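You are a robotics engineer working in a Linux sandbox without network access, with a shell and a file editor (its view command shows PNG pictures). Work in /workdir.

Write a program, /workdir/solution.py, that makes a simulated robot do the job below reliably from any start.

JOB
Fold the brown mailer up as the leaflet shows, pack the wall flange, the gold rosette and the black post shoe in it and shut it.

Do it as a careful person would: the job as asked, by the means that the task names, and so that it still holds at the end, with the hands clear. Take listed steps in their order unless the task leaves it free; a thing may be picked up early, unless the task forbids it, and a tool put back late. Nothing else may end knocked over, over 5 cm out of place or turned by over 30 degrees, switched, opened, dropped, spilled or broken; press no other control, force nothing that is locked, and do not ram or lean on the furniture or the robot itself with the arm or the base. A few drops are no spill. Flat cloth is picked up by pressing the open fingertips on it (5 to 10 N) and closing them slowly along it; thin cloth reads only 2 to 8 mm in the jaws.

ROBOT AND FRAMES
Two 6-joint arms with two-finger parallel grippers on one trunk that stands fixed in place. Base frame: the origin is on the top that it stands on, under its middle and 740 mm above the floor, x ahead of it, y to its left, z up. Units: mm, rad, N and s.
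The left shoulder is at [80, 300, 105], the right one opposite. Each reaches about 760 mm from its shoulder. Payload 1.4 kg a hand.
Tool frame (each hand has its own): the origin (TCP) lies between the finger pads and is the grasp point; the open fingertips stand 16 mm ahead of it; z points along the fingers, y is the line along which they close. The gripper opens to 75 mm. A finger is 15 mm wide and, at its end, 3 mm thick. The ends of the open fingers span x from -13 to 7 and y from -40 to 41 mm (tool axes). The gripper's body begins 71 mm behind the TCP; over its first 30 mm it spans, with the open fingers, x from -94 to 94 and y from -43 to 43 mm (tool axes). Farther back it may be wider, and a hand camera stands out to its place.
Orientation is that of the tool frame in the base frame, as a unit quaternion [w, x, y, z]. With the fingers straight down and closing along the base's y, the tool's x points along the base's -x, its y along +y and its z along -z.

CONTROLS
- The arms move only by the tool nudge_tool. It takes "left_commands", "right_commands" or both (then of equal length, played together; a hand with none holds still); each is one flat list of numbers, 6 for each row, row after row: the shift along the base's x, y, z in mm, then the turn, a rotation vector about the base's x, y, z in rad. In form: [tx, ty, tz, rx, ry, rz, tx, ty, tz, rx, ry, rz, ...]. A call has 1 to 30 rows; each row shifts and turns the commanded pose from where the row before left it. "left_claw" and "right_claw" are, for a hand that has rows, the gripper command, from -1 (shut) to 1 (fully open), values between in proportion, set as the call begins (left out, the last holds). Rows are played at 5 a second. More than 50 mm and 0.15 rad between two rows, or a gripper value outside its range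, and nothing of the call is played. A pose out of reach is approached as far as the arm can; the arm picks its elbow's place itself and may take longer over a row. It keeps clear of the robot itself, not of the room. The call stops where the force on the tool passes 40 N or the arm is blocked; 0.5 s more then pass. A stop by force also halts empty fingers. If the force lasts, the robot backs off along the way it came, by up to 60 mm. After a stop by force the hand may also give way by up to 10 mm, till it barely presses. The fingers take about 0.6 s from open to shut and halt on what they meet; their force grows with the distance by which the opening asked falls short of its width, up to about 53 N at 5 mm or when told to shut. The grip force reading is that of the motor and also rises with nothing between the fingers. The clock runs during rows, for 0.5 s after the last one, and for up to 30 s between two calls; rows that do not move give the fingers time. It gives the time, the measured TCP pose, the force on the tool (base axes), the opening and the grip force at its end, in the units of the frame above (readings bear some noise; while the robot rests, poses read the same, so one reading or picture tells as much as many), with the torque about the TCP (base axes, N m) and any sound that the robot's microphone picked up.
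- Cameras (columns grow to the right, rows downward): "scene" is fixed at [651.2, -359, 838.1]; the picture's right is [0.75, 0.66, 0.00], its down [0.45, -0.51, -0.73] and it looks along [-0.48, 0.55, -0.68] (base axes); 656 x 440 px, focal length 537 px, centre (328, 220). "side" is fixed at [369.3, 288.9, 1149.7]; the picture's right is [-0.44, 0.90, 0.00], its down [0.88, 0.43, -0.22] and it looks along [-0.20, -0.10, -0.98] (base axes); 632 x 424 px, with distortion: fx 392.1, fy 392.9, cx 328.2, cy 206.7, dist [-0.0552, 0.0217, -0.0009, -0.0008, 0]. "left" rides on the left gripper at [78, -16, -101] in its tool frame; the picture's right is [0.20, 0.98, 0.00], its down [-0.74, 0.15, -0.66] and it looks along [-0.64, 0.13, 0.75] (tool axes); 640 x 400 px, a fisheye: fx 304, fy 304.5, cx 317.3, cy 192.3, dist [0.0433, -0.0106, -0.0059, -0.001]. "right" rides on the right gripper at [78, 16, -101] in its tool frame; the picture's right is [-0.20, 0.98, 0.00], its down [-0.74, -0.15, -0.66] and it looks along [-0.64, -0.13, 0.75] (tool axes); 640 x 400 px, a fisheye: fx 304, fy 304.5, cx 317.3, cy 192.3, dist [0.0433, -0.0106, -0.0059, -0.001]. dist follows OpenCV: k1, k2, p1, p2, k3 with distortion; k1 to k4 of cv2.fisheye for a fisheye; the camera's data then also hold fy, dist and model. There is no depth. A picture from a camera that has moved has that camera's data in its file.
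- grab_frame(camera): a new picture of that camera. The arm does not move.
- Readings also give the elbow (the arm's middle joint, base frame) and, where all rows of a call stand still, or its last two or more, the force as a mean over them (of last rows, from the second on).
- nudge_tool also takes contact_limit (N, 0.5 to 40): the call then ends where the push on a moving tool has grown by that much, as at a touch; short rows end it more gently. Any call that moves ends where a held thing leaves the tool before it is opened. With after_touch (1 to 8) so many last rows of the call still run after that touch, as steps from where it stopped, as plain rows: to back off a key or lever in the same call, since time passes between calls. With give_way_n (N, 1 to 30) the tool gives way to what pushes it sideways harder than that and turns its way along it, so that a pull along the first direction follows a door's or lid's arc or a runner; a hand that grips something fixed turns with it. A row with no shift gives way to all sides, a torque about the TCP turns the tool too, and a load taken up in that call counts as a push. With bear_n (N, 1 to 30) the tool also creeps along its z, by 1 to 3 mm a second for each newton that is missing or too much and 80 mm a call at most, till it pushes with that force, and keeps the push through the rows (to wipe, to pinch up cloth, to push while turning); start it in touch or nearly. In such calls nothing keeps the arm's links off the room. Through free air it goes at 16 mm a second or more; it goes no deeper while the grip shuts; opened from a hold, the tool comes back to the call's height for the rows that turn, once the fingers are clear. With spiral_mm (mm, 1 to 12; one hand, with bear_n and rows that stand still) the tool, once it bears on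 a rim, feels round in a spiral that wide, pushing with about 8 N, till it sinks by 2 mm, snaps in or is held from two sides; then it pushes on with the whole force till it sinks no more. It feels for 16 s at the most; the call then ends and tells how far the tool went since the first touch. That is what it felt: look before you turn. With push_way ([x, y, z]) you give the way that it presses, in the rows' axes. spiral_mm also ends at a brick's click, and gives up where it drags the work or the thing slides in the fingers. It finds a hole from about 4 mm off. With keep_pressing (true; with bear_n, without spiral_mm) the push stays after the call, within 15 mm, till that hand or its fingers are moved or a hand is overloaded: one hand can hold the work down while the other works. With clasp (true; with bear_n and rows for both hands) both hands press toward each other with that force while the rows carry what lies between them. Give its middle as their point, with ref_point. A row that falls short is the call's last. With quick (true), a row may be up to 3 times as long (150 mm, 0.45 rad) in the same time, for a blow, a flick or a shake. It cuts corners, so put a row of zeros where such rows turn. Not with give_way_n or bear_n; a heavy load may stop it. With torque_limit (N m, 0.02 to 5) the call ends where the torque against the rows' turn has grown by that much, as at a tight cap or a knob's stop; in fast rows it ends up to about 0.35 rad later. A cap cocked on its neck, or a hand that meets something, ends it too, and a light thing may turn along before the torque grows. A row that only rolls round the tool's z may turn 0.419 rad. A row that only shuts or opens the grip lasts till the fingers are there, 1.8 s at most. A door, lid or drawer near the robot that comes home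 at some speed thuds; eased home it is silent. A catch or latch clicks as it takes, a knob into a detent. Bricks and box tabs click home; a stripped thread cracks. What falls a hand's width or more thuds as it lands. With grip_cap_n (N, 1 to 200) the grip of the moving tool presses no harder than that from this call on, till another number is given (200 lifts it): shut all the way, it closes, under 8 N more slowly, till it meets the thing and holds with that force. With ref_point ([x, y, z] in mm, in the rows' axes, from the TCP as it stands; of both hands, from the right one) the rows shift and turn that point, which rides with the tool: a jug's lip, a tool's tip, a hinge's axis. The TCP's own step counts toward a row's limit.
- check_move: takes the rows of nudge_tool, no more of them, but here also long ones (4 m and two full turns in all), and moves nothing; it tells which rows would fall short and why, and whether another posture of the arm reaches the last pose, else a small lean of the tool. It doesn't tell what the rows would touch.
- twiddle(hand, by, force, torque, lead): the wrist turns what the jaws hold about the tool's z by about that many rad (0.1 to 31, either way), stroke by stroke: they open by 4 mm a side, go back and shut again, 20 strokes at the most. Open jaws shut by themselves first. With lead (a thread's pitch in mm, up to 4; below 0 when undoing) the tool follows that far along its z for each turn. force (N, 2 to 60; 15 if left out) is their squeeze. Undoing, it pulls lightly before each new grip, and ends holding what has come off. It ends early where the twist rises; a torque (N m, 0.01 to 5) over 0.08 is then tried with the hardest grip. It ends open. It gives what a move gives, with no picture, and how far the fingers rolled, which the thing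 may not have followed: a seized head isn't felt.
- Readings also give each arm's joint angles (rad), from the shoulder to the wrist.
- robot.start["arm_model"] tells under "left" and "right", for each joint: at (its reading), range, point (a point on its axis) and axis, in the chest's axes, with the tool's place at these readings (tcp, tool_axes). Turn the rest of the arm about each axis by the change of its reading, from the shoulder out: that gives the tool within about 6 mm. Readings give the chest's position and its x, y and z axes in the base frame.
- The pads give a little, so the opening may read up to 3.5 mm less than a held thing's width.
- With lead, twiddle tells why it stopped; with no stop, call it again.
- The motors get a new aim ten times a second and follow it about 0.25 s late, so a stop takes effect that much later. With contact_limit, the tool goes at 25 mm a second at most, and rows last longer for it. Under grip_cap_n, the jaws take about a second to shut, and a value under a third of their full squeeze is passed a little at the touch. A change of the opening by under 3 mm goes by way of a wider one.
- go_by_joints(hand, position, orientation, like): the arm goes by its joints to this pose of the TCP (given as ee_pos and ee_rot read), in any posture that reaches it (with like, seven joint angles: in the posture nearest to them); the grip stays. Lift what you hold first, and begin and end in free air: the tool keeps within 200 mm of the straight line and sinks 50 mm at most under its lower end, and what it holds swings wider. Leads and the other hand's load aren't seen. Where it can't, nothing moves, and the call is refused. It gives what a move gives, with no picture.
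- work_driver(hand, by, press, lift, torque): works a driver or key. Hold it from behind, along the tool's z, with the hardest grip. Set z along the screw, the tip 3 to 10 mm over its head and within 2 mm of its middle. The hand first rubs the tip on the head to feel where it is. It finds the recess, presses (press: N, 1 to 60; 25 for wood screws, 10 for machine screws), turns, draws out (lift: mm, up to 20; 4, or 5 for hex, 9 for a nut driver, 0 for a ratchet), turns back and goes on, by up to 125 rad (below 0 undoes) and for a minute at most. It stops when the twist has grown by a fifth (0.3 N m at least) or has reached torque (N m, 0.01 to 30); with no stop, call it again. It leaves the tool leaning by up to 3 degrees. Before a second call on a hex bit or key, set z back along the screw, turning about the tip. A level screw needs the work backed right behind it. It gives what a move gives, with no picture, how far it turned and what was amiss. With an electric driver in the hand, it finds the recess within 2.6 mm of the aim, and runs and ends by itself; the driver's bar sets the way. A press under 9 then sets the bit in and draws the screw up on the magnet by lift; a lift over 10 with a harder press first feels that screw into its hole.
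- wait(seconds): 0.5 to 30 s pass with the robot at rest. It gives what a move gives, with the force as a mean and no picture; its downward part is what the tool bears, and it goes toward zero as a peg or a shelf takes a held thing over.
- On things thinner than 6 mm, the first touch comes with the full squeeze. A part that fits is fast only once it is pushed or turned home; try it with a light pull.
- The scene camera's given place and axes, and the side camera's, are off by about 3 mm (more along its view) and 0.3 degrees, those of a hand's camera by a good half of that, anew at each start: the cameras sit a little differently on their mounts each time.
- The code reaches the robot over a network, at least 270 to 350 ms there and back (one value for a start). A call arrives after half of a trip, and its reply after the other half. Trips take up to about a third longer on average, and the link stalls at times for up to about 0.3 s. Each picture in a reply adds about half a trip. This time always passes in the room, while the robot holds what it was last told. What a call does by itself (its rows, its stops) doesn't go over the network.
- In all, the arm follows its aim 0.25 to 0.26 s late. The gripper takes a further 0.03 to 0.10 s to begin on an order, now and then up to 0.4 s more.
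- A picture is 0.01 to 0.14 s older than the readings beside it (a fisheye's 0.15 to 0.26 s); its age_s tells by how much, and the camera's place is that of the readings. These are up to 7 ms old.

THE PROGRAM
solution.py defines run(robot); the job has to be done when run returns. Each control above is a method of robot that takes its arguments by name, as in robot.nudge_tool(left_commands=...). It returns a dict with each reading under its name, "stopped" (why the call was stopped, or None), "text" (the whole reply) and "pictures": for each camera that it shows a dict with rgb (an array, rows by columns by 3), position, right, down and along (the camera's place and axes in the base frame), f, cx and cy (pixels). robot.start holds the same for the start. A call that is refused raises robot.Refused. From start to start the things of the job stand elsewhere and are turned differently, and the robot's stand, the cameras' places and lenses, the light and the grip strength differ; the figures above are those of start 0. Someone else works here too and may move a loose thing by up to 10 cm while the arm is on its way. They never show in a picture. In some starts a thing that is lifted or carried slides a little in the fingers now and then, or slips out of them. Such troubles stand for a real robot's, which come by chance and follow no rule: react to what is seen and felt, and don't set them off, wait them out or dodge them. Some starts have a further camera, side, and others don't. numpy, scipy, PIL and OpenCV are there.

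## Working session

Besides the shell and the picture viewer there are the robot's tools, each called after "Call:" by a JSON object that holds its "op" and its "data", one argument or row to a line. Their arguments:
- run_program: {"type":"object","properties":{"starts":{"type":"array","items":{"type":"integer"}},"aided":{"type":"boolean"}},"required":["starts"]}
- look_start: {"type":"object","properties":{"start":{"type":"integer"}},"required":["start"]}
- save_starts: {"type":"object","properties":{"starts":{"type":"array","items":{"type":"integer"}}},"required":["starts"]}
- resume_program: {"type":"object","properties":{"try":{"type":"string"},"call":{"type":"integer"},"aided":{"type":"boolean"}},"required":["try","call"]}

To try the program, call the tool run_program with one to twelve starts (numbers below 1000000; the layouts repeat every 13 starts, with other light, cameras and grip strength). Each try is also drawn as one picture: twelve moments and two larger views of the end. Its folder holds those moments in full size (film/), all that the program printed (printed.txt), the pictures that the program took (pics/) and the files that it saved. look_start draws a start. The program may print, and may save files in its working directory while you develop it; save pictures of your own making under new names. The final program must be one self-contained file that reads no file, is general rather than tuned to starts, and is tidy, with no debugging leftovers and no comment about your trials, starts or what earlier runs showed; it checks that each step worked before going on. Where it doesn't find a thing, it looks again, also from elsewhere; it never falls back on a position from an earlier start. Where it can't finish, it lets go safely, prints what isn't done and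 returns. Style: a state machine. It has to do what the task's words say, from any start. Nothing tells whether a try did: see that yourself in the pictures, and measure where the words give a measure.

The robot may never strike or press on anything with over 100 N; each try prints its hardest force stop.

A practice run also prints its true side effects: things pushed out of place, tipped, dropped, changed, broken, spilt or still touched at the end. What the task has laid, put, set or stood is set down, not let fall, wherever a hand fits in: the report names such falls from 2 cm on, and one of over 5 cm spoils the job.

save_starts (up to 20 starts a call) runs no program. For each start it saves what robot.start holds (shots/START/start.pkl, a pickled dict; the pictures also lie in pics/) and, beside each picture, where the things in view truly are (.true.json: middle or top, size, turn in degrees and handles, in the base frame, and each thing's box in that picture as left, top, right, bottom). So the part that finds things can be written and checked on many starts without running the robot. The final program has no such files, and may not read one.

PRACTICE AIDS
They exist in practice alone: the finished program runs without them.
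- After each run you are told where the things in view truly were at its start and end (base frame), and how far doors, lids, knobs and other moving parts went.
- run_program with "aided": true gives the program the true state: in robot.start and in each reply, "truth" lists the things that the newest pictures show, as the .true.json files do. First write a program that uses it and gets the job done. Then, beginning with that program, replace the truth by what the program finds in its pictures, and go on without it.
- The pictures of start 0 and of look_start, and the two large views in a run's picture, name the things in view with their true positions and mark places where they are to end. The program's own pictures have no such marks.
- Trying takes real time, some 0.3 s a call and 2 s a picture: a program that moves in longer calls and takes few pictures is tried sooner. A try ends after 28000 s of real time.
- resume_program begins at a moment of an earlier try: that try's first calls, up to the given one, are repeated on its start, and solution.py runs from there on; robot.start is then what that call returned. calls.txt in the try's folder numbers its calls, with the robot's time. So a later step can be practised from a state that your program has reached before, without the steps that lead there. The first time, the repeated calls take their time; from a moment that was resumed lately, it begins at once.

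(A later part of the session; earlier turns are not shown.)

```bash
cd /workdir; wc -l src/*.py; cat src/m7_job.py
```

```text
   146 src/m0_head.py
   177 src/m1_arm.py
   142 src/m2_mailer.py
   400 src/m3_sight.py
    47 src/m3b_parts.py
   324 src/m4_plan.py
   181 src/m5_body.py
   148 src/m5_eyes.py
   797 src/m6_ops.py
   233 src/m7_job.py
  2595 total


# ------------------------------------------------------------------------------- state machine

class State(Enum):
    SURVEY = "finding the mailer"
    FIND_PARTS = "finding the parts"
    FLAPS = "folding up the front wall and the back ears"
    BACK_WALL = "raising the back wall"
    STATION = "sliding the mailer to where both hands reach it"
    EARS = "folding in the front ears"
    SIDE_WALLS = "rolling in the side walls"
    PACK = "packing the parts"
    LID_FLAPS = "folding the tuck flap and the wings"
    WINGS = "bringing the wings in"
    TUCK = "shutting the lid"
    INSPECT = "checking that the mailer stays shut"
    DONE = "done"


MOST_VISITS = 24        # to one state
MOST_SETBACKS = 24


class Job:
    """Each state has a method of its name. That does one step, if what was last seen calls for one, and returns the next state."""

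    def __init__(self, robot):
        self.world = World()
        self.body = Body(robot, self.world)
        self.eyes = Eyes(self.body, self.world)
        self.state, self.visits = State.SURVEY, Counter()
        self.setbacks = 0
        self.failures = 0       # of steps, one after the other
        self.slides = 0         # since the last other step
        self.undo = []          # what has to be done, from last to first, if the present step fails
        self.latest = None      # the hand and the last pose of the latest stroke
        self.put_back = None    # returns the part last picked up to its place
        self.unsure = set()     # parts that have to be looked for again
        self.packed = []

    def run(self):
        try:
            while self.state is not State.DONE:
                self.advance()
            print("The mailer is folded, packed and shut.")
        except (GiveUp, self.body.robot.Refused) as reason:
            self.unwind()
            self.clear_hands()
            states = list(State)
            print(f"Stopped: {reason}. Not done:", "; ".join(state.value for state in states[states.index(self.state):-1]))

    def advance(self):
        self.visits[self.state] += 1
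        if self.visits[self.state] > MOST_VISITS:
            raise GiveUp("no progress in " + self.state.value)
        try:
            self.state = getattr(self, self.state.name.lower())()
        except Setback as setback:
            self.recover(setback)

    # The states

    def survey(self):
        self.eyes.survey(with_hands=self.setbacks > 1)
        return State.FIND_PARTS

    def find_parts(self):
        """The parts lie in a row along their board, which the hands and the mailer have to keep clear of."""
        self.eyes.find_parts(list(PARTS))
        row = np.array(list(self.world.parts.values()))
        middle = row.mean(0)
        x, y, _ = np.linalg.svd(row - middle)[2][0]
        self.world.board = on_table((middle[0], middle[1], np.degrees(np.arctan2(-x, y))))
        return State.FLAPS

    def flaps(self):
        return self.work_on(flap_steps(self.world), State.BACK_WALL)

    def back_wall(self):
        if self.world.angles["back"] > 30:
            return State.STATION
        if self.world.angles["back"] < 10 and flap_steps(self.world):
            return State.FLAPS
        return self.work_on([back_wall_step(self.world)])

    def station(self):
        legs = self.body.planner.way_to(MAIN_STATION) if self.slides < 3 else []
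        if legs:
            self.slide(legs)
            return State.STATION
        self.slides = 0
        return State.PACK if all(is_locked(self.world.angles, s) for s in (1, -1)) else State.EARS

    def ears(self):
        return self.work_on(ear_steps(self.world), State.SIDE_WALLS)

    def side_walls(self):
        if ear_steps(self.world):
            return State.EARS
        return self.work_on([roll_in_step(self.world, s) for s in (1, -1) if not is_locked(self.world.angles, s)], State.STATION)

    def pack(self):
        name = next((name for name in PARTS if name not in self.packed), None)
        if name is None:
            return State.LID_FLAPS
        if any(arm.loaded for arm in self.body.arms.values()):
            self.put_back()
        elif name in self.unsure:
            self.eyes.find_parts([name])
            self.unsure.remove(name)
        elif not self.world.holds(self.world.parts[name][None])[0]:
            self.work_on([pack_step(self.body.planner, name)])
            if name in self.unsure or not self.world.holds(self.world.parts[name][None])[0] or self.eyes.sees_packed(self.latest[0], name):
                return State.PACK
            self.unsure.add(name)
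        else:
            self.packed.append(name)
        return State.PACK

    def lid_flaps(self):
        due = [(name, last) for name, last in (("tuck", 98), (("wing", 1), 95), (("wing", -1), 95)) if self.world.angles[name] < 33]
        return self.work_on(lid_flap_steps(self.world, *due[0]) if due else [], State.WINGS)

    def wings(self):
        """Wings that are between the walls keep the lid low; caught on the walls' tops, they do not."""
        angles = self.world.angles
        inside = angles["lid"] > 33 and all(angles["wing", s] > 72 for s in (1, -1))
        return self.work_on([] if inside else [wings_step(self.world)], State.TUCK)

    def tuck(self):
        angles, slope = self.world.angles, lid_slope(self.world.angles)
        if slope < 7 and angles["tuck"] > 62:
            return State.INSPECT
        if self.world.footing(self.world.place) < -50:
            raise GiveUp("the mailer has come too near the table's edge")
        if slope > 65 or (slope > 40 and min(angles["wing", s] for s in (1, -1)) < 66):
            return State.WINGS
        if slope < 36:
            return self.work_on([shut_step(self.world) if flap_is_inside(angles) else reopen_step(self.world)])
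        return self.work_on([tuck_step(self.world)])

    def inspect(self):
        self.clear_hands()
        self.body.wait(5)
        self.look([RIGHT], {"lid": (30, 100)})
        if lid_slope(self.world.angles) > 7:
            return State.TUCK
        self.clear_hands()
        return State.DONE

    # What the states have in common

    def work_on(self, steps, then=None):
        """Do the best of these steps, or slide the mailer to where it can be done; with no step left, go on to then."""
        if not steps:
            return then
        step, ways, legs = self.body.planner.choose(steps, slide=self.slides < 3)
        if step is None:
            self.slides = 0
            self.look([HANDS[self.setbacks % 2]], {})
            raise Setback("there is no way to " + steps[0].name)
        if legs:
            self.slide(legs)
        else:
            self.slides = 0
            self.attempt(step.run, ways, step.sweep)
        return self.state

    def slide(self, legs):
        self.slides += 1
        for way, path in legs:
            self.attempt(partial(slide, path), [way])
            off = self.world.place - path[-1]
            if norm(vec(off[0], off[1], 2 * wrap(off[2]))) > 25:
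                return

    def attempt(self, run, ways, sweep=()):
        """Do a step with these strokes, and look at what has come of it."""
        passed = [dict(self.world.angles)]
        self.undo, self.latest = [], None
        try:
            self.body.park(OTHER[ways[-1].hand])
            run(self, *ways)
            self.undo, self.failures = [], 0
        except Setback as setback:
            self.failures += 1
            passed += sweep
            if self.latest:
                self.body.planner.shunned.append(self.latest)
            self.recover(setback)
        passed.append(self.world.angles)
        spans = {name: sorted(angles[name] for angles in passed) for name in free_hinges(self.world.angles)}
        ranges = {name: (span[0] - (6 if abs(span[0]) < 6 else 12), span[-1] + 20) for name, span in spans.items() if np.ptp(span) > 6}
        self.look([way.hand for way in ways], ranges)

    def look(self, hands, ranges):
        """If the mailer is not seen at once, it may have tipped back, or its flaps may stand otherwise than expected."""
        world = self.world
        for _ in range(3):
            with suppress(Unseen):
                return self.eyes.look(hands, ranges)
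            ranges = {name: (world.angles[name] - 45, world.angles[name] + 45) for name in free_hinges(world.angles)} | ranges
            hands = [OTHER[hands[0]]]
            if 10 < world.angles["back"] < 70:
                flaps = [way for s in (1, -1) for way in pressing_ways(world, s, 35)]
                for way in self.body.planner.rate([flaps], world.place[None])[1][0] or ():
                    with suppress(Setback):
                        right_mailer(self, way)
        raise GiveUp("the mailer can no longer be made out")

    def recover(self, setback):
        print(f"Setback in {self.state.value}: {setback}.")
        self.unwind()
        if isinstance(setback, Lost):
            self.unsure.add(setback.name)
        self.setbacks += 1
        if self.setbacks > MOST_SETBACKS:
            raise GiveUp("too much went wrong in " + self.state.value)

    def unwind(self):
        while self.undo:
            with suppress(Setback):
                self.undo.pop()()

    def clear_hands(self):
        for hand in HANDS:
            with suppress(Setback):
                self.body.park(hand)


def run(robot):
    Job(robot).run()
```

```bash
cd /workdir; sed -n 1,420p src/m6_ops.py
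```

```text
# ------------------------------------------------------------------------------- folding steps

LID_STATION = (130, 0, -90)         # where the back wall is best raised
MAIN_STATION = (225, 0, -90)        # and where both hands reach all of the mailer
UPRIGHT = 93.0      # where a long wall stops, with its ears on the base
FLAP_LENGTH = {"front": 70.5, "back ear": 52.0, "front ear": 52.0, "inner": 69.0}
FLAP_SPOTS = {"front": (-78, -45, 45, 78), "back ear": (0,), "inner": (0,)}     # along the hinge


def backed(pose, distance):
    """The hand drawn back along its fingers."""
    return pose @ shift((0, 0, -distance))


def raised(pose, height):
    return shift(height * EZ) @ pose


def flap_angle(angles, name):
    """The slope of a flap that lies on the table; an inner wall hangs on three creases."""
    if kind(name) == "inner":
        return sum(angles[part, name[1]] for part in ("outer", "top", "inner"))
    return angles[name]


def approach(job, way, opening, needed=slice(None)):
    """Take the hand to where a stroke begins and look at the mailer once more from there."""
    body, hand, planned = job.body, way.hand, job.world.pose @ way.poses
    job.latest = (hand, planned[-1])
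    job.undo.append(partial(withdraw, job, hand))
    body.travel(hand, planned[0], opening)
    job.eyes.confirm(hand)
    poses = job.world.pose @ way.poses
    moved = norm((poses - planned)[:, :3, 3]).max()
    if moved > 25:
        raise Setback("the mailer is not where it was")
    if moved > 6:
        body.move(hand, poses[0])
    pushes = [Push(pose, -press * EZ) for pose, press in zip(poses, way.how.get("press", [0] * len(poses)))]
    if not body.can_reach(hand, pushes[needed]):
        raise Setback("the stroke is out of reach")
    return poses


def withdraw(job, hand):
    """Let go of the card, wherever the hand is, and get clear of it."""
    body, arm = job.body, job.body.arms[hand]
    if body.planner.free_margin(hand, arm.q) < 10:
        body.play({hand: [arm.q]})
        if not arm.loaded:
            body.grip({hand: max(arm.opening + 12, 30)})
        back_off(job, hand)


def back_off(job, hand, *path):
    """Leave the card along a path; with none, or if that is out of reach, by the freest of a few short ways."""
    body, arm = job.body, job.body.arms[hand]

    def merit(path):
        q, margin = arm.solve(path)
        return body.planner.free_margin(hand, q).sum() + min(30 * margin.min(), 0)

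    def short_ways():
        pose = arm.pose
        outward = (pose - job.world.pose)[:3, 3] * (1, 1, 0)
        back, outward = -pose[:3, 2], outward / norm(outward)
        paths = [shift(np.outer((15, 30, 50), way / norm(way))) @ pose @ turn(EY, tilt * np.arange(1, 4) / 3)
                 for way in (back, EZ, back + EZ, outward + EZ, outward + 3 * back, outward + back) for tilt in (0, 15, -15)]
        yield from sorted(paths, key=merit, reverse=True)[:5]

    for way in itertools.chain([path] if path and arm.solve(np.array(path))[1].min() > -1 else [], short_ways()):
        with suppress(Setback):
            body.move(hand, *way, step=25)
            return
        if body.planner.free_margin(hand, arm.q) > 10:
            return
    raise Setback("the hand cannot get clear of the card")


def prise_step(world, name):
    """One fingertip presses on the crease, the other nips the flap's edge, and the hand rolls over."""
    panel, span = PANELS[name], FLAP_LENGTH[kind(name)] * cos(flap_angle(world.angles, name))
    opening = min(75.0, span + 15)
    inset = np.clip(opening - span - 5, 1, 5)
    ways = []
    for hand, spot, side, tilt, roll in itertools.product(HANDS, FLAP_SPOTS[kind(name)], (1, -1), (0, 15, 30), (46, 40, 34)):
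        pivot = panel.hinge + spot * panel.axis - inset * panel.out + CARD / 2 * EZ
        level = hand_at(pivot + opening / 2 * panel.out, EZ, side * panel.axis, tilt)
        keys = [(raised(level, 45), opening, world.angles)]
        keys += [(turn(panel.axis, a, pivot) @ level, opening, world.having({name: world.angles[name] + a})) for a in (0, roll)]
        keys.append((raised(backed(keys[-1][0], 20), 25), opening, world.angles))
        ways.append(stroke(hand, keys, (name, panel.parent, "base"), (46 - roll) / 2 + tilt / 8, press=(0, 25, 25, 0), footing=pivot,
                           name=name, level=level, pivot=pivot, opening=opening, span=span, roll=roll))
    return Step(f"prise up the {kind(name)}", prise, [ways], [world.having({name: a}) for a in (20, 50)],
                -12 * (flap_angle(world.angles, name) > 12))


def prise(job, way):
    name, level, pivot, opening, span = (way.how[key] for key in ("name", "level", "pivot", "opening", "span"))
    approach(job, way, opening, slice(-1))
    body, arm, box, panel, hand = job.body, job.body.arms[way.hand], job.world.pose, PANELS[name], way.hand
    inward = -np.sign(level[:3, 1] @ panel.out)
    force = -25 * EZ - 2 * box[:3, :3] @ panel.out
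    bolder = min(job.failures, 2)
    down = shift(1.5 * bolder * panel.out) @ turn(panel.axis, -3.5 - bolder, pivot) @ level
    down = raised(down, body.touch_down(hand, box @ down))
    body.move(hand, Push(box @ down, force, 0.45 * inward * opening * EY), step=12)
    down = shift((span / 2 - 2 - (down[:3, 3] - panel.hinge) @ panel.out) * panel.out) @ down
    body.move(hand, *[Push(box @ down, force, 0.45 * inward * span * EY)] * 4, opening=span - 4, grip_cap_n=25)
    body.grip({hand: 0}, 16)
    if arm.opening < span - 12:
        body.move(hand, box @ down, box @ raised(down, 30), opening=opening)
        raise Setback("the fingertip missed the flap's edge")
    pivot = down[:3, 3] - span / 2 * panel.out
    rolled = [box @ turn(panel.axis, a + bolder, pivot) @ down for a in np.linspace(7, way.how["roll"] + 3.3, 8)]
    body.play({hand: [body.aim_for(hand, Push(pose, share * force, inward * span / 2 * EY))
                      for pose, share in zip(rolled, np.linspace(1, 0.55, 8))]})
    body.wait(4)
    body.move(hand, *[Push(rolled[-1], -12 * EZ, inward * span / 2 * EY)] * 2, rolled[-1], opening=span + 10, grip_cap_n=60)
    job.world.angles[name] = set_after(job.world.angles[name] + way.how["roll"])
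    back_off(job, hand, backed(rolled[-1], 12), raised(backed(rolled[-1], 20), 25))


def hold_on(name, point, heading, side):
    """The hand on the flat blank with a point of a panel between its pads and its wrist off along heading."""
    panel = PANELS[name]
    up = cos(heading) * panel.out + sin(heading) * panel.axis
    return hand_at(panel.hinge + point[0] * panel.out + point[1] * panel.axis, up, side * cross(up, EZ))


def clasping(hand, name, hold, states, opening=24.0, approach=45.0, touched=(), penalty=0.0, **how):
    """A stroke in which the hand takes a panel between its pads and leads it through these hinge angles."""
    poses = [unfold(angles)[name] @ hold for angles in states]
    keys = [(backed(poses[0], approach), opening, states[0]), (poses[0], opening, states[0])]
    keys += [(pose, 3.0, angles) for pose, angles in zip(poses[1:], states[1:])]
    return stroke(hand, keys, (name, *touched), penalty, name=name, hold=hold, opening=opening, approach=approach, **how)


def flap_holds(name, overlap):
    """Ways to hold a flap that stands up from the table, with how far the hand is tilted."""
    depth = FLAP_LENGTH[kind(name)] - overlap
    return [(hold_on(name, (depth, spot), 0, side) @ turn(EY, -tilt), tilt)
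            for spot in FLAP_SPOTS[kind(name)] for side in (1, -1) for tilt in (0, 15, 30)]


def crease_step(world, name, rest):
    """Take a raised flap between the pads and bend it so far that it springs back to rest, or part of that way."""
    panel, length, slope = PANELS[name], FLAP_LENGTH[kind(name)], world.angles[name]
    ways = []
    for (askew, penalty), part in itertools.product(((0, 0), (14, 0), (26, 0), (36, 3), (45, 10)), (False, True)):
        first, last = slope + askew, 108 if part else held_for(rest)
        overlap = min(26, (length * sin(slope) - 6) / sin(first))
        if not 42 < first < 100 or overlap < 8 or (part and slope > 52):
            continue
        opening = overlap * np.tan(np.radians(askew)) + 19
        edge = [length * (cos(a) * panel.out + sin(a) * EZ) for a in (slope, first)]
        inward = cos(first) * EZ - sin(first) * panel.out
        offset = shift(edge[0] - edge[1] + (opening / 2 - 9) * inward)
        states = [world.having({name: a}) for a in (first, (first + last) / 2, last)]
        for hand, (hold, tilt) in itertools.product(HANDS, flap_holds(name, overlap)):
            poses = [unfold(angles)[name] @ hold for angles in states]
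            keys = [(backed(offset @ poses[0], 40), opening, world.angles), (offset @ poses[0], opening, world.angles)]
            keys += [(pose, CARD, angles) for pose, angles in zip(poses, states)]
            ways.append(stroke(hand, keys, (name,), penalty + 7 * part + tilt / 8, name=name, hold=hold,
                               opening=opening, first=first, last=last))
    return Step(f"fold the {kind(name)}", crease, [ways], [world.having({name: a}) for a in (slope, 60, 100, 140)], 2)


def crease(job, way):
    body, world, hand = job.body, job.world, way.hand
    name, hold, last = way.how["name"], way.how["hold"], way.how["last"]
    astride, goal = approach(job, way, way.how["opening"])[1:3]
    get_round(job, hand, astride)
    body.move(hand, *blend(astride, goal, 4), opening=0, grip_cap_n=60)
    if body.arms[hand].opening > CARD:
        body.squeeze(hand)
    check_pads(job, hand, CARD)
    world.angles[name] = way.how["first"]
    lead(job, hand, name, hold, {name: last}, press=8 if name == "front" else 3.5)
    body.wait(5)
    lead(job, hand, name, hold, {name: set_after(last)})
    if name == "front" and last > 120:      # the side flaps have bent the ears back
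        world.angles.update({("front ear", s): -20.0 for s in (1, -1)})
    let_go(job, hand)


def get_round(job, hand, pose):
    """Bring the open fingers in on both sides of a piece of card."""
    job.body.move(hand, pose, step=20)
    if (pose - job.body.arms[hand].pose)[:3, 3] @ pose[:3, 2] > 8:
        raise Setback("a fingertip has landed on the card's edge")


def pinch(job, hand, thickness, force=60):
    """Close the pads, lightly at first."""
    job.body.grip({hand: 0}, 15)
    job.body.squeeze(hand, force)
    check_pads(job, hand, thickness)


def check_pads(job, hand, thickness):
    if abs(job.body.arms[hand].opening + 0.7 - thickness) > 1.0 + thickness / 6:
        let_go(job, hand, 25 + thickness)
        raise Setback("the card is not between the pads")


def lead(job, hand, name, hold, goal, press=0.0, **options):
    """Lead the held panel to other hinge angles."""
    world = job.world
    steps = int(max(abs(goal[k] - world.angles[k]) for k in goal) // 8) + 1
    states = [world.having({k: world.angles[k] + (a - world.angles[k]) * (i + 1) / steps for k, a in goal.items()})
              for i in range(steps)]
    job.body.move(hand, *[Push(world.pose @ unfold(a)[name] @ hold, -press * EZ) for a in states], **options)
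    world.angles.update(goal)


def let_go(job, hand, opening=26.0, distance=45.0):
    body = job.body
    body.grip({hand: opening})
    pose = body.arms[hand].pose
    back_off(job, hand, backed(pose, distance / 2), backed(pose, distance))


# ------------------------------------------------------------------------ holding and sliding

def wall_holds(world, s, **how):
    """Ways to take a finished side wall, three layers thick, from above."""
    ways = []
    for hand, y, camera, tilt in itertools.product(HANDS, (-15, 10), (-EY, EY), (0, 20, 35, 50)):
        pose = hand_at(vec(s * 95, y, 44), EZ, camera, tilt * -camera[1])
        keys = [(backed(pose, 45), 36, world.angles), (pose, 36, world.angles)]
        ways.append(stroke(hand, keys, side_wall(s), tilt / 20, opening=36.0, thickness=10.0, **how))
    return ways


def sliding_holds(world):
    """Ways to take hold of something that stands up from the mailer, to slide it by.

    A flap is held a little farther folded than it stands, since any bending back takes set out of its crease."""
    angles, ways = world.angles, []
    for s in (1, -1):
        if is_locked(angles, s):
            ways += wall_holds(world, s)
    if ways:
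        return ways
    for name in ["front"] + [("back ear", s) for s in (1, -1) if angles["back"] < 8]:
        if 55 < angles[name] < 105:
            ways += [clasping(hand, name, hold, [world.having({name: angles[name] + 4})], penalty=tilt / 8, thickness=CARD)
                     for hand in HANDS for hold, tilt in flap_holds(name, 26)]
    return ways


def take_hold(job, way):
    """Close the pads on an upright wall; returns the hand's pose in the mailer's axes."""
    body, world, hand = job.body, job.world, way.hand
    hold = approach(job, way, way.how["opening"])[-1]
    get_round(job, hand, hold)
    pinch(job, hand, way.how["thickness"], 40)
    pose = body.arms[hand].pose
    world.place[:2] += ((pose - hold)[:3, 3] @ hold[:3, 1]) * hold[:2, 1]
    return way.poses[-1]


def slide(path, job, way):
    """Slide the mailer through the places of a path."""
    hold = take_hold(job, way)
    path = path.copy()
    path[:, 2] = np.unwrap(path[:, 2], period=360)
    path[1:-1] = (path[:-2] + 2 * path[1:-1] + path[2:]) / 4
    job.body.move(way.hand, *[Push(on_table(place) @ hold, -0.5 * EZ) for place in path[1:]], step=18)
    job.world.place = (path[-1] + (0, 0, wrap(path[-1, 2]) - path[-1, 2]))
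    let_go(job, way.hand, way.how["opening"])


def pressing_ways(world, s, steepest=4):
    """Ways to pin the blank to the table with the open fingertips, on the flap of one side."""
    spots = [(("outer", s), 140)] + [(("inner", s), x) for x in (185, 215)]
    ways = []
    for hand, (name, x), heading, tilt in itertools.product(HANDS, spots, range(0, 360, 45), (0, 25)):
        if unfold(world.angles)[name][2, 2] > cos(steepest):
            pose = hand_at(vec(s * x, 0, CARD), EZ, vec(cos(heading), sin(heading), 0), tilt)
            keys = [(raised(pose, 60), 50, world.angles), (pose, 50, world.angles)]
            ways.append(stroke(hand, keys, [(part, s) for part in ("outer", "top", "inner")], tilt / 8,
                               press=(0, 18), footing=pose[:3, 3]))
    return ways


def press_down(job, way):
    pose = approach(job, way, 50)[1]
    job.body.move(way.hand, Push(raised(pose, job.body.touch_down(way.hand, pose)), -18 * EZ), step=15)


def right_mailer(job, way):
    """Bring a mailer that may have tipped over backwards down again by a side flap, and hold it till it is at rest."""
    body, pose = job.body, job.world.pose @ way.poses[-1]
    body.travel(way.hand, raised(pose, 110), 50)
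    body.move(way.hand, raised(pose, 40), Push(pose, -8 * EZ), step=8)
    body.wait(2)
    body.move(way.hand, pose, raised(pose, 15), raised(pose, 60), step=8)


def lift_off(job, way):
    pose = job.body.arms[way.hand].pose
    job.body.move(way.hand, pose, raised(pose, 15), raised(pose, 60), step=20)


# --------------------------------------------------------------------------- ears and back wall

def front_ear_step(world, s, rest):
    """Take a front ear from above and swing it in, all the way or, where the wrist runs out, part of it."""
    name, ways = ("front ear", s), []
    first = world.angles[name]
    for hand, side, tilt, last in itertools.product(HANDS, (1, -1), (0, 8, 15, 30), (80, 100, held_for(rest))):
        part = last < 120
        if not (part and first > 25):
            hold = hold_on(name, (34, s * 10), s * (90 - tilt), side)
            states = [world.having({name: a}) for a in np.linspace(first, last, 5)]
            ways.append(clasping(hand, name, hold, states, penalty=5 * part + 2 * (last < 90), last=last, thickness=CARD))
    sweep = [world.having({name: a}) for a in (first, 45, 90)]
    return Step("fold in a front ear", fold_front_ear, [ways, pressing_ways(world, -s)], sweep, 2 * (first > 25))


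def clasp(job, way):
    """Close the pads on a panel as it stands; returns the hold in the panel's axes."""
    get_round(job, way.hand, approach(job, way, way.how["opening"])[1])
    pinch(job, way.hand, CARD)
    return way.how["hold"]


def fold_front_ear(job, way, holder):
    name, last = way.how["name"], way.how["last"]
    press_down(job, holder)
    hold = clasp(job, way)
    lead(job, way.hand, name, hold, {name: last})
    job.body.wait(5)
    lead(job, way.hand, name, hold, {name: set_after(last)})
    let_go(job, way.hand)
    lift_off(job, holder)


def back_wall_ways(world, sides, swings, spots, press):
    """Take a folded back ear from above. The hand swings the wall up by it until it leans clear of the lid;
    from there, pressing the ear down levers the wall upright while the ear turns between the pads.

    A spot on the ear is given by how far it is out from the wall and up from the wall's crease."""
    ways, first = [], world.angles["back"]
    for hand, s, side, lean, swing, (out, up) in itertools.product(HANDS, sides, (1, -1), (38, 44, 52), swings, spots):
        name, middle = ("back ear", s), min(first + swing, UPRIGHT)

        def key(back, leaning):
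            angles = world.having({name: 90, "back": back})
            return unfold(angles)[name] @ backed(hold_on(name, (out, s * (29.5 - up)), s * (leaning - back), side), -10), CARD, angles

        keys = [key(back, lean - middle + back) for back in np.linspace(first, middle, 3)]
        keys += [key(back, lean) for back in np.linspace(middle, UPRIGHT, 3)[1:]]
        keys[:1] = [(backed(keys[0][0], away), 24, keys[0][2]) for away in (50, 0)]
        if out * sin(middle) - up * cos(middle) > 13:
            ways.append(stroke(hand, keys, (name,), (UPRIGHT - middle) / 10, press=[0, 0, 8, 8, press, press], name=name,
                               hold=inverse(unfold(keys[-1][2])[name]) @ keys[-1][0], opening=24.0, lean=lean, swing=swing, up=up))
    return ways


def back_wall_step(world):
    sweep = [world.having({"back": a}) for a in (8, 30, 92)]
    return Step("raise the back wall", raise_back_wall, [back_wall_ways(world, (1, -1), (50, 60, 70), ((42, 24), (41, 35), (38, 46)), 14)], sweep)


def swing_back_wall(job, way):
    body, hand = job.body, way.hand
    clasp(job, way)
    poses = job.world.pose @ way.poses
    legs = [[Push(pose, -press * EZ) for pose in blend(a, b, 3)] for a, b, press in zip(poses[1:], poses[2:], way.how["press"][2:])]
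    body.move(hand, *legs[0], *legs[1])
    body.grip({hand: 0}, 16)
    body.move(hand, *legs[2], *legs[3], legs[3][-1], step=15)
    job.world.angles.update({way.how["name"]: 90, "back": UPRIGHT})


def raise_back_wall(job, way):
    """The crease takes more set the longer it is held, and needs all of it to carry the lid."""
    swing_back_wall(job, way)
    job.body.move(way.hand, Push(job.world.pose @ way.poses[-1], -18 * EZ), step=15)
    job.body.wait(28)
    job.body.squeeze(way.hand)
    ease_back_wall(job, way)
    let_go(job, way.hand)


def ease_back_wall(job, way):
    """Lead the wall back to where it rests: let go, it would snap back and tip the mailer over."""
    lead(job, way.hand, way.how["name"], way.how["hold"], {"back": 49}, press=2)


# ---------------------------------------------------------------------------------- side walls

def side_hand(s, x, z, lean, tilt, opening):
    """The hand across a side wall with its inner fingertip at x, z; it leans out and tilts to the front."""
    up, across = vec(s * sin(lean), 0, cos(lean)), vec(s * cos(lean), 0, -sin(lean))
    return hand_at(vec(s * x, np.interp(x, (160, 220), (16, 38)), z) + opening / 2 * across, up, -EY, tilt)


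def roll_in_step(world, s):
    """Scoop the flap up with shut fingers, open them across it and fold the inner wall down between them;
    then squeeze its tabs over the base and press them into their slots with the palm."""
    upright, tilt = world.having({"back": 87}), 40
    scoop = world.angles["outer", s] < 25
    ways = []
    for hand, low, high, early in itertools.product(HANDS, (45, 30), (45, 35, 25), (0, 15, 30) if scoop else (0,)):
        # (x, z, lean, tilt, opening) of the hand; (outer wall, inner wall's slope) that go with it
        course = [((268, 50, low, early, 0), (0, 20)), ((252, 6, low, early, 0), (0, 20)),
                  ((233, 7, low, early, 0), (0, 20)), ((222, 42, low, early, 0), (4, 42)),
                  ((199, 78, (low + high) / 2, (early + tilt) / 2, 0), (17, 62)), ((162, 99, high, tilt, 0), (40, 86)),
                  ((118, 108, high, tilt, 68), (66, 108))]
        if not scoop:
            course = [((x, z, high, tilt, 75), (55, 160)) for x, z in ((140, 135), (118, 100))]
        course += [((82, 98, high, tilt, 68), (89, 128)), ((52, 72, 26, tilt, 62), (89, 185)),
                   ((58, 40, 17, tilt, 50), (89, 222)), ((73, 28, 8, tilt, 30), (89, 245)), ((90, 27, 1, tilt, 9), (90, 270))]
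        keys = [(side_hand(s, *at), at[4], {**upright, ("outer", s): outer, ("top", s): (slope - outer) / 2, ("inner", s): (slope - outer) / 2})
```

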